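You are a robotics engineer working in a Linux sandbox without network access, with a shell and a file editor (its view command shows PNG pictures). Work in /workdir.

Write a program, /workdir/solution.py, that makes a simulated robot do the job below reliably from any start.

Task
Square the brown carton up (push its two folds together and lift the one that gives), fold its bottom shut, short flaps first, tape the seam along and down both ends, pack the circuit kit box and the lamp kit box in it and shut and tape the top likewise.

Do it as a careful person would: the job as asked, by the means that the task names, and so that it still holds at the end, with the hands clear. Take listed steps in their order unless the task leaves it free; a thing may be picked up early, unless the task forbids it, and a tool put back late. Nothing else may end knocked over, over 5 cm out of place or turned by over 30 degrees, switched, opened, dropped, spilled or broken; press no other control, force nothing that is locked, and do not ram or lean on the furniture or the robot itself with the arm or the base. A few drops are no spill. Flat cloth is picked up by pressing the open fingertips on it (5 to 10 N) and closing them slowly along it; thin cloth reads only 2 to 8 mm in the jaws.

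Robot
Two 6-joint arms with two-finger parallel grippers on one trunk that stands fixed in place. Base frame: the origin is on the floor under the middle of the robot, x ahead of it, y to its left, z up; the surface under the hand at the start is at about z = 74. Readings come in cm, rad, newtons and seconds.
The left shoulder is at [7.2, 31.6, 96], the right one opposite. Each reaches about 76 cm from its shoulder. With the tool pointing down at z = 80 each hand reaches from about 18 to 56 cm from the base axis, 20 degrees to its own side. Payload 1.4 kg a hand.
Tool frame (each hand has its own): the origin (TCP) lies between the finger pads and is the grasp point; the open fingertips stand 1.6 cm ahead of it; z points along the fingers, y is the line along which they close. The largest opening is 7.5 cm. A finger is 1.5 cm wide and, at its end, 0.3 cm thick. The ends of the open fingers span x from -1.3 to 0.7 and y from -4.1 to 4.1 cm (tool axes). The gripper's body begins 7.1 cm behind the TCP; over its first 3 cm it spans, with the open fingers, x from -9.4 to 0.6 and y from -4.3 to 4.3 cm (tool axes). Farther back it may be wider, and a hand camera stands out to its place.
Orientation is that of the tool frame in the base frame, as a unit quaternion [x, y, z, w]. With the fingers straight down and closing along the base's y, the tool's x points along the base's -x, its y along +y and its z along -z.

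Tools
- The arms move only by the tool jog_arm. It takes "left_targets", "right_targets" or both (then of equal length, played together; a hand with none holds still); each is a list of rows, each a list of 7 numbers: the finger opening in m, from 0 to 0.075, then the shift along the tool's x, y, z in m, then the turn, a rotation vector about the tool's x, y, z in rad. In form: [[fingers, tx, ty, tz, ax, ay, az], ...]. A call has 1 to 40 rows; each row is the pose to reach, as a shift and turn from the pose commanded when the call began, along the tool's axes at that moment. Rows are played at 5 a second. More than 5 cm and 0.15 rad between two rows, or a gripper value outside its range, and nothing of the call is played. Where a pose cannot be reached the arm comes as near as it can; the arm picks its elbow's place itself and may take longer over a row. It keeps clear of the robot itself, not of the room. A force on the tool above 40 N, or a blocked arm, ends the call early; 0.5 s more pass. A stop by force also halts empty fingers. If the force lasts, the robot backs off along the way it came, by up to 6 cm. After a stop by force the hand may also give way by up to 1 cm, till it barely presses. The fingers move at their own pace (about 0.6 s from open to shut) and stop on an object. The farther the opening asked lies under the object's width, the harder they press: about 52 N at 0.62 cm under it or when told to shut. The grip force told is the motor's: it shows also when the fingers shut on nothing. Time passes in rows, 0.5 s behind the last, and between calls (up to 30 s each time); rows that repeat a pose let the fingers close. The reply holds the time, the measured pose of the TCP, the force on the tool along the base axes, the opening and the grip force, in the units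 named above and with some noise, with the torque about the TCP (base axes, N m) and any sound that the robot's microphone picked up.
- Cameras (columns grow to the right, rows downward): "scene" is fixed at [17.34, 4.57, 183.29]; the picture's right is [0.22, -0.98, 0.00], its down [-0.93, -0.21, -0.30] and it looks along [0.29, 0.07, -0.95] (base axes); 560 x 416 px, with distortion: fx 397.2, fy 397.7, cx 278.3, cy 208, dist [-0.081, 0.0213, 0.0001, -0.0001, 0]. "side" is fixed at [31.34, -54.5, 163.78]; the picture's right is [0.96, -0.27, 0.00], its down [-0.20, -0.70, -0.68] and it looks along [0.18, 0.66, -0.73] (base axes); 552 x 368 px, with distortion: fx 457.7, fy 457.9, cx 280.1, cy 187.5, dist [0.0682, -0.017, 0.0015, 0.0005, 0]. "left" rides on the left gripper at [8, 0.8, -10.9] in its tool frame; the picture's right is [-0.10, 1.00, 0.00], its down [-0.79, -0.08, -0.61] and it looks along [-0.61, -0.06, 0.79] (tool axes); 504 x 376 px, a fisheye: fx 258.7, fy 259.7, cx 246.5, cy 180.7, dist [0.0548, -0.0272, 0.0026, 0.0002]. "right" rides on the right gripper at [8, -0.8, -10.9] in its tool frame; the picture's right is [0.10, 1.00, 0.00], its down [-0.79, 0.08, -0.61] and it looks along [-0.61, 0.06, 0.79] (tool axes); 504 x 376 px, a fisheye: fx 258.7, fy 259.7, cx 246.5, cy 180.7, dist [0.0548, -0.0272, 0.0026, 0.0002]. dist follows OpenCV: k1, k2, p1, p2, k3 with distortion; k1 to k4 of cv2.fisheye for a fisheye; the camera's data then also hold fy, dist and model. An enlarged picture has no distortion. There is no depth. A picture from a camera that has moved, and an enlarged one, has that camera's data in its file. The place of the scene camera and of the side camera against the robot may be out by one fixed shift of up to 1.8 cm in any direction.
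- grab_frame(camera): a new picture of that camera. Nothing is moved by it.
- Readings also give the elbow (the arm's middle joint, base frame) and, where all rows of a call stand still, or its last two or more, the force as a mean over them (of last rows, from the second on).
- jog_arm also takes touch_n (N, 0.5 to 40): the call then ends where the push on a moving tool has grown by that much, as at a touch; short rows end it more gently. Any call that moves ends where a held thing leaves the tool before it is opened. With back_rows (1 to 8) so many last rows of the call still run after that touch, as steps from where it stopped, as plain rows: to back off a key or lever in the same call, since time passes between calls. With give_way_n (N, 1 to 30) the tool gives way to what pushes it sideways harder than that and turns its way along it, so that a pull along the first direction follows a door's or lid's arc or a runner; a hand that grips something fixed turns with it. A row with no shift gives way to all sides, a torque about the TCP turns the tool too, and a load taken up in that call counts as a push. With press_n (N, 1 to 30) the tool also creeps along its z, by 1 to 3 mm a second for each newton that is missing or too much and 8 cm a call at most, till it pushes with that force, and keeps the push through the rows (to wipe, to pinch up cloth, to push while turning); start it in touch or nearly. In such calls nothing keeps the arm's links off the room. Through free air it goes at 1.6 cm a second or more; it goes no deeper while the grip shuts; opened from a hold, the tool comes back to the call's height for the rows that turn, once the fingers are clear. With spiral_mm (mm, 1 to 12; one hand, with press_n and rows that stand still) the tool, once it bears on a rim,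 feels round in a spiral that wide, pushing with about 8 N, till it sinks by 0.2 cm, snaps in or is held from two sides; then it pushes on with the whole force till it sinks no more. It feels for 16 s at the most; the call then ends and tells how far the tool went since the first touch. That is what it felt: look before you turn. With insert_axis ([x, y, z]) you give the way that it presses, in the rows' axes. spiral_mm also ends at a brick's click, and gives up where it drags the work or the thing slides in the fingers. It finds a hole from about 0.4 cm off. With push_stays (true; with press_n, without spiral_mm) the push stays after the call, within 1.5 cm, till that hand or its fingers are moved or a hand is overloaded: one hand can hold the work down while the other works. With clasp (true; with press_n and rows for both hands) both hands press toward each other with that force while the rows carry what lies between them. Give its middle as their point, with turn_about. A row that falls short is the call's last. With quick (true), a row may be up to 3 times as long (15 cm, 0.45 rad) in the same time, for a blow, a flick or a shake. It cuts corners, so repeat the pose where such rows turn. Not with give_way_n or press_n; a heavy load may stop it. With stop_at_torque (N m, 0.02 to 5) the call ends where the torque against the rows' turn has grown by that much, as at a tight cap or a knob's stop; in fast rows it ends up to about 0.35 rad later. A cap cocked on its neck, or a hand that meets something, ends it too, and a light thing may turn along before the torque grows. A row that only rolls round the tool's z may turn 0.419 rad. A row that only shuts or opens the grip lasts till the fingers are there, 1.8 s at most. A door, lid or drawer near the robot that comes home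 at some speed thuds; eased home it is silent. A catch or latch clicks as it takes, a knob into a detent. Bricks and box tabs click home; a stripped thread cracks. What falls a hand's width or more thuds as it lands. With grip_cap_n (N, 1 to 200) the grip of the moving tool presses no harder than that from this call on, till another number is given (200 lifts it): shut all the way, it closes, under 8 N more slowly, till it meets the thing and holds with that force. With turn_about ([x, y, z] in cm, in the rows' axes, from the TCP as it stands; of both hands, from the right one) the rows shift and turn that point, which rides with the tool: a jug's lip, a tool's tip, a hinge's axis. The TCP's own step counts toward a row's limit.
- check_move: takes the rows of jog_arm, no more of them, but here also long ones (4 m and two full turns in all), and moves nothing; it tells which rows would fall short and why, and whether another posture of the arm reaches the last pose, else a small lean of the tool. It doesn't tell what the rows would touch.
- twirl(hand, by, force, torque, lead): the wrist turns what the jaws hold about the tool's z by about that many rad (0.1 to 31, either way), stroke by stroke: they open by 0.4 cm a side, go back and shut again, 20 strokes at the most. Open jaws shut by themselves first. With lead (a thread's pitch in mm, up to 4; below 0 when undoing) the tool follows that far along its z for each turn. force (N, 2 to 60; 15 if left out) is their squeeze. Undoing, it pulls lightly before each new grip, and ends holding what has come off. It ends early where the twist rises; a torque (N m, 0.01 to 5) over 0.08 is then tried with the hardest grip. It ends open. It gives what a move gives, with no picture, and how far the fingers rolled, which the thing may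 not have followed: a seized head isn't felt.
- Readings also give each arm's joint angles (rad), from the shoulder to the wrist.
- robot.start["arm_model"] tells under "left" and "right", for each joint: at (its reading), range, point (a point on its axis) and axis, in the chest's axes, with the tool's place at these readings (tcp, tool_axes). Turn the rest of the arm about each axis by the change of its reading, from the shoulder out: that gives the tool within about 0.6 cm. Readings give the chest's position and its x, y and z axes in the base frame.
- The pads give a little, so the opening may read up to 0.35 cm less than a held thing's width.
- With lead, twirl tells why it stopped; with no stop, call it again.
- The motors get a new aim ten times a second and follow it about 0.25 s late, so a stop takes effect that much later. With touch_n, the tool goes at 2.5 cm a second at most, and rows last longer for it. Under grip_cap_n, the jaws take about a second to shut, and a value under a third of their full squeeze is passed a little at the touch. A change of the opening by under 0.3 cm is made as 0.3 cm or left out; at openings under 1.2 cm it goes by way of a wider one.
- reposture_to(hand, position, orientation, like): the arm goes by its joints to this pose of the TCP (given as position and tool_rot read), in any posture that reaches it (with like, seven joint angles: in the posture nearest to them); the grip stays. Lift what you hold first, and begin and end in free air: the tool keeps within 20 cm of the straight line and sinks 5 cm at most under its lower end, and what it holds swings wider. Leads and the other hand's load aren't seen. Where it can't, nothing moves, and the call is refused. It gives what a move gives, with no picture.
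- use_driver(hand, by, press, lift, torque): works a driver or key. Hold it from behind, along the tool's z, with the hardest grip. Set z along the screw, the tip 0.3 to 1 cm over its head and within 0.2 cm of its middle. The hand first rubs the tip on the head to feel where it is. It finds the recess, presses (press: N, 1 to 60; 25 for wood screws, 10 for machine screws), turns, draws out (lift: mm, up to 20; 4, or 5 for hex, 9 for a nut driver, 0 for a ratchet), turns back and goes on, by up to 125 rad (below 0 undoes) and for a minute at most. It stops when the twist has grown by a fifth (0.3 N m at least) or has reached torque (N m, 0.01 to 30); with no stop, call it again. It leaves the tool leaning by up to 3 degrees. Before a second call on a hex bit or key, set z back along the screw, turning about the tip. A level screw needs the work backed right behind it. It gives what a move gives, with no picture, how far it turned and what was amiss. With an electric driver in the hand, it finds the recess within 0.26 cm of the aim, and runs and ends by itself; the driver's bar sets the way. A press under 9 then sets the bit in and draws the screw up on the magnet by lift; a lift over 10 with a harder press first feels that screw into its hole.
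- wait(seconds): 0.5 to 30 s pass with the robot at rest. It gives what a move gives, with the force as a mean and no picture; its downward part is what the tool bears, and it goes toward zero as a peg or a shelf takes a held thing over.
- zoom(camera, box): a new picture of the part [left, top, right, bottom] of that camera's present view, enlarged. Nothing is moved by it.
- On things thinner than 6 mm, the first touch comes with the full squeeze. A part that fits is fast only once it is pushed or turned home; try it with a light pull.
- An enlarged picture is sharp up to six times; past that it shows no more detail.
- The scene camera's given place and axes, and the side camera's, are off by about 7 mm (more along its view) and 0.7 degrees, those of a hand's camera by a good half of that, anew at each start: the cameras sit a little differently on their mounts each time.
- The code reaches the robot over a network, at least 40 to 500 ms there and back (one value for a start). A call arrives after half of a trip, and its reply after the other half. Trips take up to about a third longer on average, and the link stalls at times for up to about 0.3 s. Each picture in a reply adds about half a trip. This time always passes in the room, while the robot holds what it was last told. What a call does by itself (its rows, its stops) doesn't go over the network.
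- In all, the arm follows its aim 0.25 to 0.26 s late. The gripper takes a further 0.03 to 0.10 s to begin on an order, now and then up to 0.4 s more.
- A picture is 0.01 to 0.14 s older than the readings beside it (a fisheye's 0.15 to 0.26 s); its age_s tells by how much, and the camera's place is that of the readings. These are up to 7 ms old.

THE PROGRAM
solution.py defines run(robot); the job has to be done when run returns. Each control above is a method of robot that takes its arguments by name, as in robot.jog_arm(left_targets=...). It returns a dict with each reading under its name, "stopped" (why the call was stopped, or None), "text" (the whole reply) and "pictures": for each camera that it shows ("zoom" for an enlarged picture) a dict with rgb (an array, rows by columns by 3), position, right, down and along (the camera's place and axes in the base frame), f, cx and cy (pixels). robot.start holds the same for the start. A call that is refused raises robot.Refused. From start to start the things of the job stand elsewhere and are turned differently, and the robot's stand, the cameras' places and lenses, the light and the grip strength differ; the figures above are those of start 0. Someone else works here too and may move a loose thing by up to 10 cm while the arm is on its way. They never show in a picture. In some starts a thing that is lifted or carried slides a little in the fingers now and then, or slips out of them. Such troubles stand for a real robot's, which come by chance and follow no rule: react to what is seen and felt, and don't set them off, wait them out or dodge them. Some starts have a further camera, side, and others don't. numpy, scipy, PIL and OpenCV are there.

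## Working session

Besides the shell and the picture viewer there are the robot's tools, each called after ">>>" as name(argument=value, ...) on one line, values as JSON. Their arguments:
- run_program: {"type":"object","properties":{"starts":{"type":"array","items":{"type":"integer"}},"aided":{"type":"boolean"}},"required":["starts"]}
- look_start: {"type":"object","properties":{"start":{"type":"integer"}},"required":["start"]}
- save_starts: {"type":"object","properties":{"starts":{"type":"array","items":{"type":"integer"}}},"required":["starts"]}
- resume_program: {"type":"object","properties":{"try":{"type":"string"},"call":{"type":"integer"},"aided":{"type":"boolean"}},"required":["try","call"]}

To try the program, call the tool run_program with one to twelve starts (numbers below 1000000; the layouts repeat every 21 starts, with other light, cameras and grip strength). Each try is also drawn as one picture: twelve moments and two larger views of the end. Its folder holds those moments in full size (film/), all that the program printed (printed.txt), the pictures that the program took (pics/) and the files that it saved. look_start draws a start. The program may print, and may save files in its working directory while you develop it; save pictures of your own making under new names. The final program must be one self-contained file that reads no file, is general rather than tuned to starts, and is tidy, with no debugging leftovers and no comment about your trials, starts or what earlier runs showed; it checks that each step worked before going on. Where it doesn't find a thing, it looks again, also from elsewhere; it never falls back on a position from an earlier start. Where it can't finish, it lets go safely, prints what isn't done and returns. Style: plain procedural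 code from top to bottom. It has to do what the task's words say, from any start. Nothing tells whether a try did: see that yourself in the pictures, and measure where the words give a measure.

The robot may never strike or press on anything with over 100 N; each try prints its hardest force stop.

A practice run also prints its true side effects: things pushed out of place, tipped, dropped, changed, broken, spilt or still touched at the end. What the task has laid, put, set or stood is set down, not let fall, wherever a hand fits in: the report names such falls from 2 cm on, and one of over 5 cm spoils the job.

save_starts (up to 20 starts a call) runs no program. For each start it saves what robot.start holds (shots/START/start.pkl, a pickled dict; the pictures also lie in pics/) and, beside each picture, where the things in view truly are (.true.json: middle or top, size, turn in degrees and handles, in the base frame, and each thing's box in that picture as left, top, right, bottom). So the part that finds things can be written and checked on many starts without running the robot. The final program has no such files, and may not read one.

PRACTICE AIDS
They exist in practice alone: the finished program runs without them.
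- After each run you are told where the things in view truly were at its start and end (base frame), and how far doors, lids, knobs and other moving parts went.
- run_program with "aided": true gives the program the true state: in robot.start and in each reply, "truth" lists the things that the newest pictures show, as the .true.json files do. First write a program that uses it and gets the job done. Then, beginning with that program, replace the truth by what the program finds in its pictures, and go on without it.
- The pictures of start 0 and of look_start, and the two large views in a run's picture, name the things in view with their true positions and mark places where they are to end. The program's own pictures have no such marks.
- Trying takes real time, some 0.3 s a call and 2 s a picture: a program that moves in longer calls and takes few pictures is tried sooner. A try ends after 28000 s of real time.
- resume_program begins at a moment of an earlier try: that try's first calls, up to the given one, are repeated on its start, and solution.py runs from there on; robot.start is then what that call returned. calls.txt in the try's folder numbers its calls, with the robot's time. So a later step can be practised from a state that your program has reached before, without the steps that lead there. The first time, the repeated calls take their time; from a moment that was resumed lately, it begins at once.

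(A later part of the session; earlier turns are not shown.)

View /workdir/v/a.jpg

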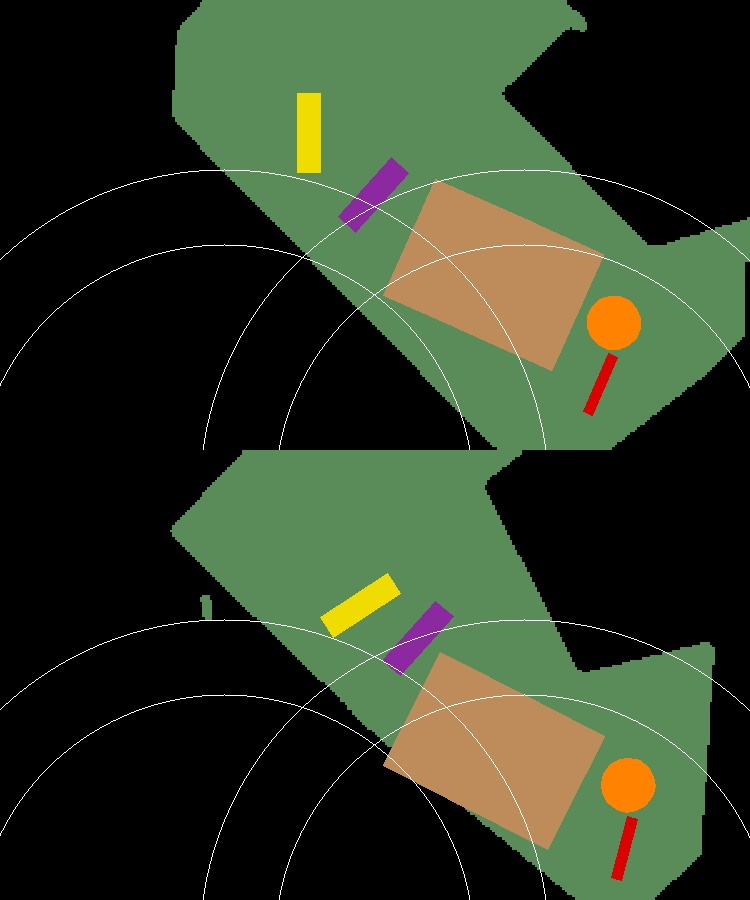

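```bash
cd /workdir; ls; wc -l src/*; cat mk.sh; cat all.sh; cat lg.sh
```

```text
all.sh
ba1.py
ba2.py
ba3.py
ba4.py
ba5.py
dry.py
e43.py
e44.py
e45.py
e46.py
e47.py
e48.py
e49.py
e50.py
e51.py
e52.py
e53.py
e54.py
e60.py
e61.py
e62.py
last.sh
lay.py
lay2.py
lay3.py
layouts.pkl
lg.sh
map.py
mk.sh
mont.py
none.py
old
packs.py
pics
rect.py
runs
s1.py
sheet.py
shots
solution.py
squeezes.py
src
start0
strips.py
sub.py
t1.py
t2.py
t3.py
tapes.py
top.py
tr.py
v
    1 src/ORDER
  114 src/dev.py
  165 src/fold.py
  228 src/kin.py
  155 src/kits.py
  182 src/motion.py
  234 src/pack.py
  393 src/sight.py
  223 src/square.py
  124 src/steps.py
  220 src/tape.py
 2039 total
#!/bin/bash
python3 - "$@" <<'P'
import sys,pickle,base64,os,numpy as np
a=sys.argv[1:]; res=None
if len(a)>1:
    with open(a[1]+'/states.pkl','rb') as f:
        while True:
            try: st=pickle.load(f)
            except EOFError: break
            if st['n']==int(a[2]): res=base64.b64encode(pickle.dumps(st)).decode()
    assert res
src=''.join(open('src/'+f).read() for f in open('src/ORDER').read().split())+open(a[0]).read()
st=a[1].split('start')[-1] if len(a)>1 else None
side=pickle.load(open(f'shots/{st}/start.pkl','rb'))['pictures'].get('side') if st and os.path.exists(f'shots/{st}') else None
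src+=f'\nSIDE0={side and {k:np.array(v).tolist() for k,v in side.items() if k!="rgb"}!r}'
src+=f'\nRESUME={res!r}\n_run=run\ndef run(robot):\n    try: _run(robot)\n    finally: record()\n'
compile(src,'solution.py','exec'); open('solution.py','w').write(src)
P
st=${2##*start}; [ -z "$NODRY" ] && timeout 300 python3 dry.py ${st:-${ST:-2}} 2>&1 | tail -${DN:-25}
true
#!/bin/bash
export OMP_NUM_THREADS=1
one() { python3 dry.py $1 2>&1 | python3 -c "
import sys,re
o=[]
for l in sys.stdin:
    l=l.strip(); l=re.sub(r'\.\d+(?=[, ]|$)','',l) if not l.startswith('!!') else l
    l=re.sub(r'\[\(.*','',l).replace(' margin ',' m').replace(' kit box','').replace('square at','sq').replace('tape at','T').replace('fold at','F').replace('gun pitch','g').replace('dry ok, calls to','ok')
    o.append(l[:70])
print('== $1',' | '.join(o)[:${W:-900}])"; }
export -f one
printf '%s\n' ${@:-$(seq 0 20)} | xargs -P2 -I{} bash -c 'one {}'
#!/bin/bash
# compact log: lg.sh run [from-regex] [to-regex]
f=runs/$1/log.txt
grep -vE "^\[[0-9]+\] +c |^\[[0-9]+\] (up|high|over|land|press|top|edge|corner|down|tilt|ready|held|B[0-9]+|start|A down|in|short) |  track|^[0-9]+ (near|touch|squeeze|lift|45|62|78|88|left|112|135|turn) " $f | cut -c1-${W:-150}
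```

```bash
cd /workdir; cat src/kin.py src/motion.py
```

```text
import contextlib
import itertools
import re

import cv2
import numpy as np
from scipy.spatial.transform import Rotation


# All lengths are in cm. Poses are 4 x 4 matrices in the base frame.
HANDS = ("left", "right")
UP = np.array([0.0, 0.0, 1.0])
TABLE = 74.0
BASE = {"left": np.array([6.0, 30.0, 96.0]), "right": np.array([6.0, -30.0, 96.0])}
WRIST = np.array([-4.4, 0.0, -16.63])
TOOL0 = np.array([[0.0, 0, 1], [0, 1, 0], [-1, 0, 0]])
LOW = np.array([-2.57, -1.53, 0.33, -1.53, -1.53, -2.05])
HIGH = np.array([2.57, 2.05, 3.045, 1.53, 1.53, 2.05])
STIFF = np.array([250.0, 350.0, 350.0, 17.0, 15.0, 15.0])
FLEX = np.radians([0.0, 0.04, 0.035, 0.3, 0.2, 2.5])


# ---------------------------------------------------------------- geometry

def unit(v):
    return np.asarray(v, float) / np.linalg.norm(v)


def cross(a, b):
    return np.array([a[1] * b[2] - a[2] * b[1], a[2] * b[0] - a[0] * b[2], a[0] * b[1] - a[1] * b[0]])


def spin(axis, rad):
    c, s = np.cos(rad), np.sin(rad)
    return np.array([[[1, 0, 0], [0, c, -s], [0, s, c]], [[c, 0, s], [0, 1, 0], [-s, 0, c]], [[c, -s, 0], [s, c, 0], [0, 0, 1]]]["xyz".index(axis)])


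def rot(axis, deg):
    return spin(axis, np.radians(deg))


def frame(p, R=np.eye(3)):
    T = np.eye(4)
    T[:3, :3], T[:3, 3] = R, p
    return T


def twist(v):
    """The pose of a shift and a rotation vector."""
    return frame(v[:3], cv2.Rodrigues(np.array(v[3:6], float))[0])


def turn_of(R):
    return Rotation.from_matrix(R[:3, :3]).as_rotvec()


def at(T, p):
    return np.asarray(p, float) @ T[:3, :3].T + T[:3, 3]


def inv(T):
    return frame(-T[:3, 3] @ T[:3, :3], T[:3, :3].T)


def blend(A, B, s):
    R = A[:3, :3] @ cv2.Rodrigues(s * turn_of(inv(A) @ B))[0]
    return frame(A[:3, 3] + s * (B[:3, 3] - A[:3, 3]), R)


def apart(A, B):
    cosine = (np.trace(A[:3, :3].T @ B[:3, :3]) - 1) / 2
    return np.linalg.norm(A[:3, 3] - B[:3, 3]), np.arccos(np.clip(cosine, -1, 1))


def tool(heading, down, roll=0.0):
    """Fingers along a compass heading and pitched down; at roll 0 the jaws are level and the camera is underneath."""
    return rot("z", heading) @ rot("y", down) @ rot("x", roll) @ TOOL0


def tip(point, R, spot=(-0.3, 0.0, 1.6)):
    """The tool pose that puts a spot of the tool (the fingertips if none is named) at a point."""
    return frame(np.asarray(point, float) - R @ spot, R)


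# ---------------------------------------------------------------- arm model

def chain(hand, q):
    """Points on the six joint axes, the axes and the tool pose, for joint angles q."""
    R1 = spin("z", q[0])
    R2 = R1 @ spin("y", q[1])
    R3 = R2 @ spin("y", q[2] - np.pi / 2)
    R4 = R3 @ spin("y", q[3])
    R5 = R4 @ spin("z", q[4])
    R = R5 @ spin("x", q[5]) @ TOOL0
    shoulder = BASE[hand] + 2 * R1[:, 0]
    elbow = shoulder + 26.4 * R2[:, 2]
    cuff = elbow + R3 @ [24.5, 0, 6]
    wrist = cuff + 7.4 * R4[:, 0]
    points = np.array([BASE[hand], shoulder, elbow, cuff, wrist, wrist])
    axes = np.array([UP, R1[:, 1], R1[:, 1], R1[:, 1], R4[:, 2], R5[:, 0]])
    return points, axes, frame(wrist - R @ WRIST, R)


def joints(hand, T):
    """Joint angles for a tool pose, and the reach to spare."""
    w = at(T, WRIST) - BASE[hand]
    a1 = np.arctan2(w[1], w[0])
    M = spin("z", -a1) @ T[:3, :3] @ TOOL0.T
    a5 = np.arcsin(np.clip(M[1, 0], -1, 1))
    pitch = np.arctan2(-M[2, 0], M[0, 0])
    a6 = np.arctan2(-M[1, 2], M[1, 1])
    r = np.hypot(w[0], w[1]) - 2.0 - 7.4 * np.cos(pitch)
    h = w[2] + 7.4 * np.sin(pitch)
    d = np.hypot(r, h)
    upper, fore = 26.4, np.hypot(24.5, 6.0)
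    bend = np.arccos(np.clip((d * d - upper * upper - fore * fore) / (2 * upper * fore), -1, 1))
    a2 = np.arctan2(r, h) - np.arctan2(fore * np.sin(bend), upper + fore * np.cos(bend))
    a3 = bend + np.arctan2(6.0, 24.5)
    a4 = (pitch - (a2 + a3 - np.pi / 2) + np.pi) % (2 * np.pi) - np.pi
    return np.array([a1, a2, a3, a4, a5, a6]), upper + fore - d


def torques(points, axes, force, point):
    """Joint torques (N m) of a force (N) at a point."""
    return np.einsum("ij,ij->i", axes, np.cross(point - points, force)) / 100


def droop(hand, q):
    """How far the arm's own weight bends each joint behind its reading."""
    P, A, T = chain(hand, q)
    masses = [((P[1] + P[2]) / 2, 1.2), ((P[2] + P[3]) / 2, 1.0), ((P[3] + P[4]) / 2, 0.45), (P[4] + 3 * A[5], 0.4), (at(T, [-4, 0, -9]), 0.7)]
    return FLEX * sum(torques(P, A, -9.8 * kg * UP, p) * (np.arange(6) <= link + 1) for link, (p, kg) in enumerate(masses))


ARM = {hand: {"zero": np.zeros(6), "stand": np.eye(4), "mount": np.eye(4), "load": (0.0, np.zeros(3))} for hand in HANDS}


def true_pose(hand, q):
    """Where the tool is when the joints read q."""
    return ARM[hand]["stand"] @ chain(hand, q + ARM[hand]["zero"] + droop(hand, q))[2]


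def reading_for(hand, T):
    """What the joints read when the tool is at T, and the reach to spare."""
    q, spare = joints(hand, inv(ARM[hand]["stand"]) @ T)
    q = q - ARM[hand]["zero"]
    return q - droop(hand, q), spare


def margin(hand, T):
    """Room to the nearest joint limit in degrees; a centimetre of spare reach counts as 5."""
    q, spare = joints(hand, inv(ARM[hand]["stand"]) @ T)
    q = q - ARM[hand]["zero"]
    return min(np.degrees(min((q - LOW).min(), (HIGH - q).min())), 5 * spare)


def swing(hand, A, B, n=8):
    """Poses from A to B with the joints turning evenly."""
    a, b = reading_for(hand, A)[0], reading_for(hand, B)[0]
    return [true_pose(hand, a + s * (b - a)) for s in np.linspace(0, 1, n + 1)[1:-1]] + [B]


def aside(hand, T, deg):
    """A pose swung about the arm's first joint."""
    return frame(BASE[hand], rot("z", deg)) @ frame(-BASE[hand]) @ T


def balls(hand, T, gap):
    """The hand, its camera and the forearm as rows of x, y, z and radius."""
    finger = [(-0.3, 1.0, 0.6), (-0.6, -0.5, 0.8), (-0.3, -2.5, 0.9), (-2.2, -2.5, 0.9), (-0.5, -5, 1.1), (-3, -5, 1.1),
              (-5, -5.5, 1.1), (-8.3, -7.3, 1.1), (-4.4, -7.3, 1.1), (-0.5, -7.3, 1.1)]
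    side = 0.8 if hand == "left" else -0.8
    B = [[x, s * (gap / 2 + r - 0.4), z, r] for s in (-1, 1) for x, z, r in finger]
    B += [[x, y, -8.8, 1.5] for x in (-8, -4.4, -0.8) for y in (-2.9, 0, 2.9)]
    B += [[-4.4, 0, z, 3.2] for z in (-12, -16, -19.5)]
    B = np.array(B + [[2, side, -11.3, 0.7], [5, side, -11.3, 0.7], [8.6, side, -11.4, 1.7]])
    B[:, :3] = at(T, B[:, :3])
    P, A, _ = chain(hand, joints(hand, T)[0])
    arm = [[*(P[4] + 6 * A[4]), 3.5], [*P[3], 4.0]] + [[*(P[3] + s * (P[2] - P[3])), 3.8] for s in (0.25, 0.5, 0.75, 1)]
    return np.vstack([B, arm])


def gap_to(B, box, half):
    """Distance from each ball to a box with that pose and those half sizes."""
    q = np.abs(at(inv(box), B[:, :3])) - half
    return np.linalg.norm(np.maximum(q, 0), axis=1) + np.minimum(q.max(1), 0) - B[:, 3]


def hand_gap(left, right, left_gap=0.0, right_gap=0.0):
    A, B = balls("left", left, left_gap), balls("right", right, right_gap)
    return (np.linalg.norm(A[:, None, :3] - B[None, :, :3], axis=2) - A[:, None, 3] - B[None, :, 3]).min()


BEAM = (frame([3, 0, 85]), np.array([13.5, 44, 4.5]))


def clear(hand, T, gap, boxes=()):
    """Room between a hand and the table, its own upper arm, the robot's beam and the given boxes."""
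    B = balls(hand, T, gap)
    behind = (B[:, :3] - T[:3, 3]) @ T[:3, 2] < -4
    shoulder, elbow = chain(hand, joints(hand, T)[0])[0][1:3]
    bone, rel = unit(elbow - shoulder), B[:35, :3] - shoulder
    own = np.linalg.norm(rel - np.outer(np.clip(rel @ bone, 0, 26), bone), axis=1) - B[:35, 3] - 4
    return min([(B[behind, 2] - B[behind, 3] - TABLE).min(), own.min()] + [gap_to(B, *box).min() for box in [BEAM, *boxes]])


def ease(hand, poses, gap=0.0, boxes=(), least=-np.inf):
    """How easily a hand takes some poses, up to 12: its joints' margin, with each centimetre of room counted as 5.
    The count is given up once it falls under the least that matters."""
    worst = 12.0
    for T in poses:
        worst = min(worst, margin(hand, T)) if worst > least else worst
    for T in poses:
        worst = min(worst, 5 * clear(hand, T, gap, boxes)) if worst > least else worst
    return worst


def choose(options, score):
    """The best of some (cost, option) pairs, by score(option, least) less the cost, and its score."""
    best = (-np.inf, None, -np.inf)
    for cost, option in sorted(options, key=lambda pair: pair[0]):
        if 12 - cost <= best[0]:
            break
        value = score(option, best[0] + cost)
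        if value - cost > best[0]:
            best = (value - cost, option, value)
    return best[1:]


# ---------------------------------------------------------------- moving

STATE = {}
NO_PUSH = (np.zeros(3), np.array([0.0, 0.0, 1.6]))


class Stuck(Exception):
    """A step could not be done."""


class Dropped(Stuck):
    """A thing has left the hand that carried it."""


def note(reply):
    """Keep the readings of a reply."""
    STATE["heard"] = STATE.get("heard", "") + str(reply.get("heard") or "")
    for hand, arm in ARM.items():
        if hand + "_position" in reply:
            arm["read"] = frame(reply[hand + "_position"], Rotation.from_quat(reply[hand + "_tool_rot"]).as_matrix())
            arm["q"] = joints(hand, arm["read"])[0]
            arm["pose"] = true_pose(hand, arm["q"])
            arm["force"] = np.array(reply[hand + "_force"])
            arm["gap"] = reply[hand + "_finger_gap"]
            arm["posture"] = list(reply[hand + "_joint angles"])
    return reply


def call(name, **arguments):
    return note(getattr(STATE["robot"], name)(**arguments))


def adopt(hand, sent):
    """Take a pose, as the controller reads it, for the commanded one."""
    ARM[hand].update(sent=sent, aim=true_pose(hand, joints(hand, sent)[0]), trim=np.zeros(6), lead=np.zeros(6), push=NO_PUSH)


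def resync(hand):
    """Give the controller the last pose again as an absolute one, so that what it was told is known exactly."""
    arm = ARM[hand]
    print("resync", hand, f1(miss(hand))) #D
    try:
        call("reposture_to", hand=hand, position=arm["sent"][:3, 3].tolist(), like=arm["posture"],
             orientation=Rotation.from_matrix(arm["sent"][:3, :3]).as_quat().tolist())
        arm["lost"] = False
    except STATE["robot"].Refused as why:
        print("refused", why) #D
        adopt(hand, arm["read"])


def lead(hand, T, force, spot):
    """How far each soft joint has to be told beyond its place to bear its load and to exert a force with a spot of the tool;
    never so far that the controller takes the arm for blocked."""
    P, A, _ = chain(hand, joints(hand, T)[0])
    weight, centre = ARM[hand]["load"]
    bend = (torques(P, A, force, at(T, spot)) + torques(P, A, weight * UP, at(T, centre))) / STIFF
    return bend / max(1, np.abs(bend).max() / 0.305)


def lag(hand):
    """How far each joint is from where the aim needs it, leaving out the direction in which the tool pushes."""
    arm = ARM[hand]
    force, spot = arm["push"]
    along = force / max(np.linalg.norm(force), 1e-9)
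    short = along * (along @ (at(arm["pose"], spot) - at(arm["aim"], spot)))
    return reading_for(hand, frame(short) @ arm["aim"])[0] - arm["q"]


def move(left=None, right=None, step=3.0, turn=0.12, hold=0, fresh=False, learn=(), **options):
    """Move one hand or both through waypoints; tell why the move was stopped, if it was.

    A waypoint is a pose, (pose, opening), (pose, opening, force) or (pose, opening, force, spot of the tool that exerts
    it); an opening of None stays as it is. The hands reach their n-th waypoints together. The hands named in learn add
    their present lag to a trim of their joints, which lasts until a move is fresh.
    """
    ways = {hand: way if isinstance(way, list) else [way] for hand, way in zip(HANDS, (left, right)) if way is not None}
    count = max(map(len, ways.values()))
    knots = {}
    for hand, way in ways.items():
        arm = ARM[hand]
        trim = np.clip(arm["trim"] + lag(hand), -0.2, 0.2) if hand in learn else arm["trim"]
        knots[hand] = [{key: arm[key] for key in ("aim", "grip", "lead", "trim")}]
        for i, point in enumerate(way + way[-1:] * (count - len(way))):
            point = point if isinstance(point, tuple) else (point,)
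            pose, grip, force, spot = point + (None, *NO_PUSH)[len(point) - 1:]
            knots[hand].append({"aim": pose, "grip": knots[hand][-1]["grip"] if grip is None else grip, "push": (force, spot),
                                "lead": lead(hand, pose, force, spot), "trim": trim * (1 - fresh * (i + 1) / count)})
    path = {hand: [] for hand in knots}
    for i in range(count):
        parts = 1
        for a, b in (k[i:i + 2] for k in knots.values()):
            far, angle = apart(a["aim"], b["aim"])
            more = np.abs(a["lead"] + a["trim"] - b["lead"] - b["trim"]) @ [50, 50, 40, 25, 18, 5]
            parts = max(parts, int(np.ceil((far + more / 3) / step)), int(np.ceil((angle + more / 25) / turn)))
        for hand, k in knots.items():
            for s in np.arange(1, parts + 1) / parts:
                row = {key: k[i][key] + s * (k[i + 1][key] - k[i][key]) for key in ("grip", "lead", "trim")}
                row.update(aim=blend(k[i]["aim"], k[i + 1]["aim"], s), push=k[i + 1]["push"])
                row["sent"] = chain(hand, np.clip(reading_for(hand, row["aim"])[0] + row["lead"] + row["trim"], LOW, HIGH))[2]
                path[hand].append(row)
    for rows in path.values():
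        rows += rows[-1:] * hold
    return play(path, options)


def check_loads(stopped):
    for hand, arm in ARM.items():
        if arm.get("held") and (arm["gap"] < 1 or f"({hand} hand): the held thing left" in stopped):
            name = arm["held"]["name"]
            arm.update(held=None, load=(0.0, np.zeros(3)))
            raise Dropped(f"the {name} slipped out of the fingers")


def short_rows(path):
    """The same path, with more rows wherever a step is too long for the controller."""
    fine, last = {hand: [] for hand in path}, {hand: ARM[hand] for hand in path}
    for rows in (dict(zip(path, rows)) for rows in zip(*path.values())):
        parts = 1 + int(np.max([np.divide(apart(last[hand]["sent"], row["sent"]), (4.9, 0.148)) for hand, row in rows.items()]))
        for hand, row in rows.items():
            fine[hand] += [{**row, "sent": blend(last[hand]["sent"], row["sent"], s / parts)} for s in range(1, parts + 1)]
        last = rows
    return fine


def play(path, options):
    """Send the rows of a path, in as many calls as it takes."""
    while any(path.values()):
        path = short_rows(path)
        done, targets = min(40, *map(len, path.values())), {}
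        for hand, rows in path.items():
            steps = [(row["grip"], inv(ARM[hand]["sent"]) @ row["sent"]) for row in rows[:done]]
            targets[hand + "_targets"] = [[float(np.clip(grip, 0, 7.5)) / 100, *(D[:3, 3] / 100).tolist(), *turn_of(D).tolist()] for grip, D in steps]
        reply = call("jog_arm", **targets, **options)
        stopped = reply["stopped"] or ""
        if stopped:
            found = re.search(r"row (\d+)", stopped)
            done = min(int(found.group(1)) if found else 1, done)
        for hand, rows in path.items():
            arm = ARM[hand]
            if stopped:
                line = [arm] + rows[:done]
                passed = [blend(a["sent"], b["sent"], s) for a, b in zip(line, line[1:]) for s in np.linspace(0, 1, 6)]
                sent = min(passed, key=lambda T: np.dot(apart(T, arm["read"]), [1, 10]))
                if "measured one" in stopped and (len(path) == 1 or hand + " hand" in stopped):
                    sent = arm["read"]
                adopt(hand, sent)
                arm.update(grip=rows[done - 1]["grip"], lost=True)
            else:
                arm.update(rows[done - 1])
                if f"{hand} hand out of reach" in reply["text"]:
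                    print(f"[{S['n']}] SHORT", hand, f1(miss(hand)), re.search(hand + " hand out of reach.*", reply["text"]).group(0)[55:200]) #D
                    arm["lost"] = True
                    if apart(arm["sent"], arm["read"])[0] > 4:
                        adopt(hand, arm["read"])
        check_loads(stopped)
        if stopped and "held thing left" not in stopped:
            return stopped
        path = {hand: rows[done:] for hand, rows in path.items()}
    return None


def miss(hand):
    """How far the tool is from its aim."""
    return ARM[hand]["pose"][:3, 3] - ARM[hand]["aim"][:3, 3]


def settle(*hands, rounds=3, within=0.15):
    """Trim the joints until the tools are at their aims."""
    for _ in range(rounds):
        ways = {}
        for hand in hands:
            arm = ARM[hand]
            if np.dot(apart(arm["pose"], true_pose(hand, arm["q"] + lag(hand))), [1, 6]) > within:
                ways[hand] = (arm["aim"], None, *arm["push"])
        if not ways or move(**ways, step=1.0, hold=1, learn=hands):
            break


def shifted(hand, by):
    return frame(by) @ ARM[hand]["aim"]
```

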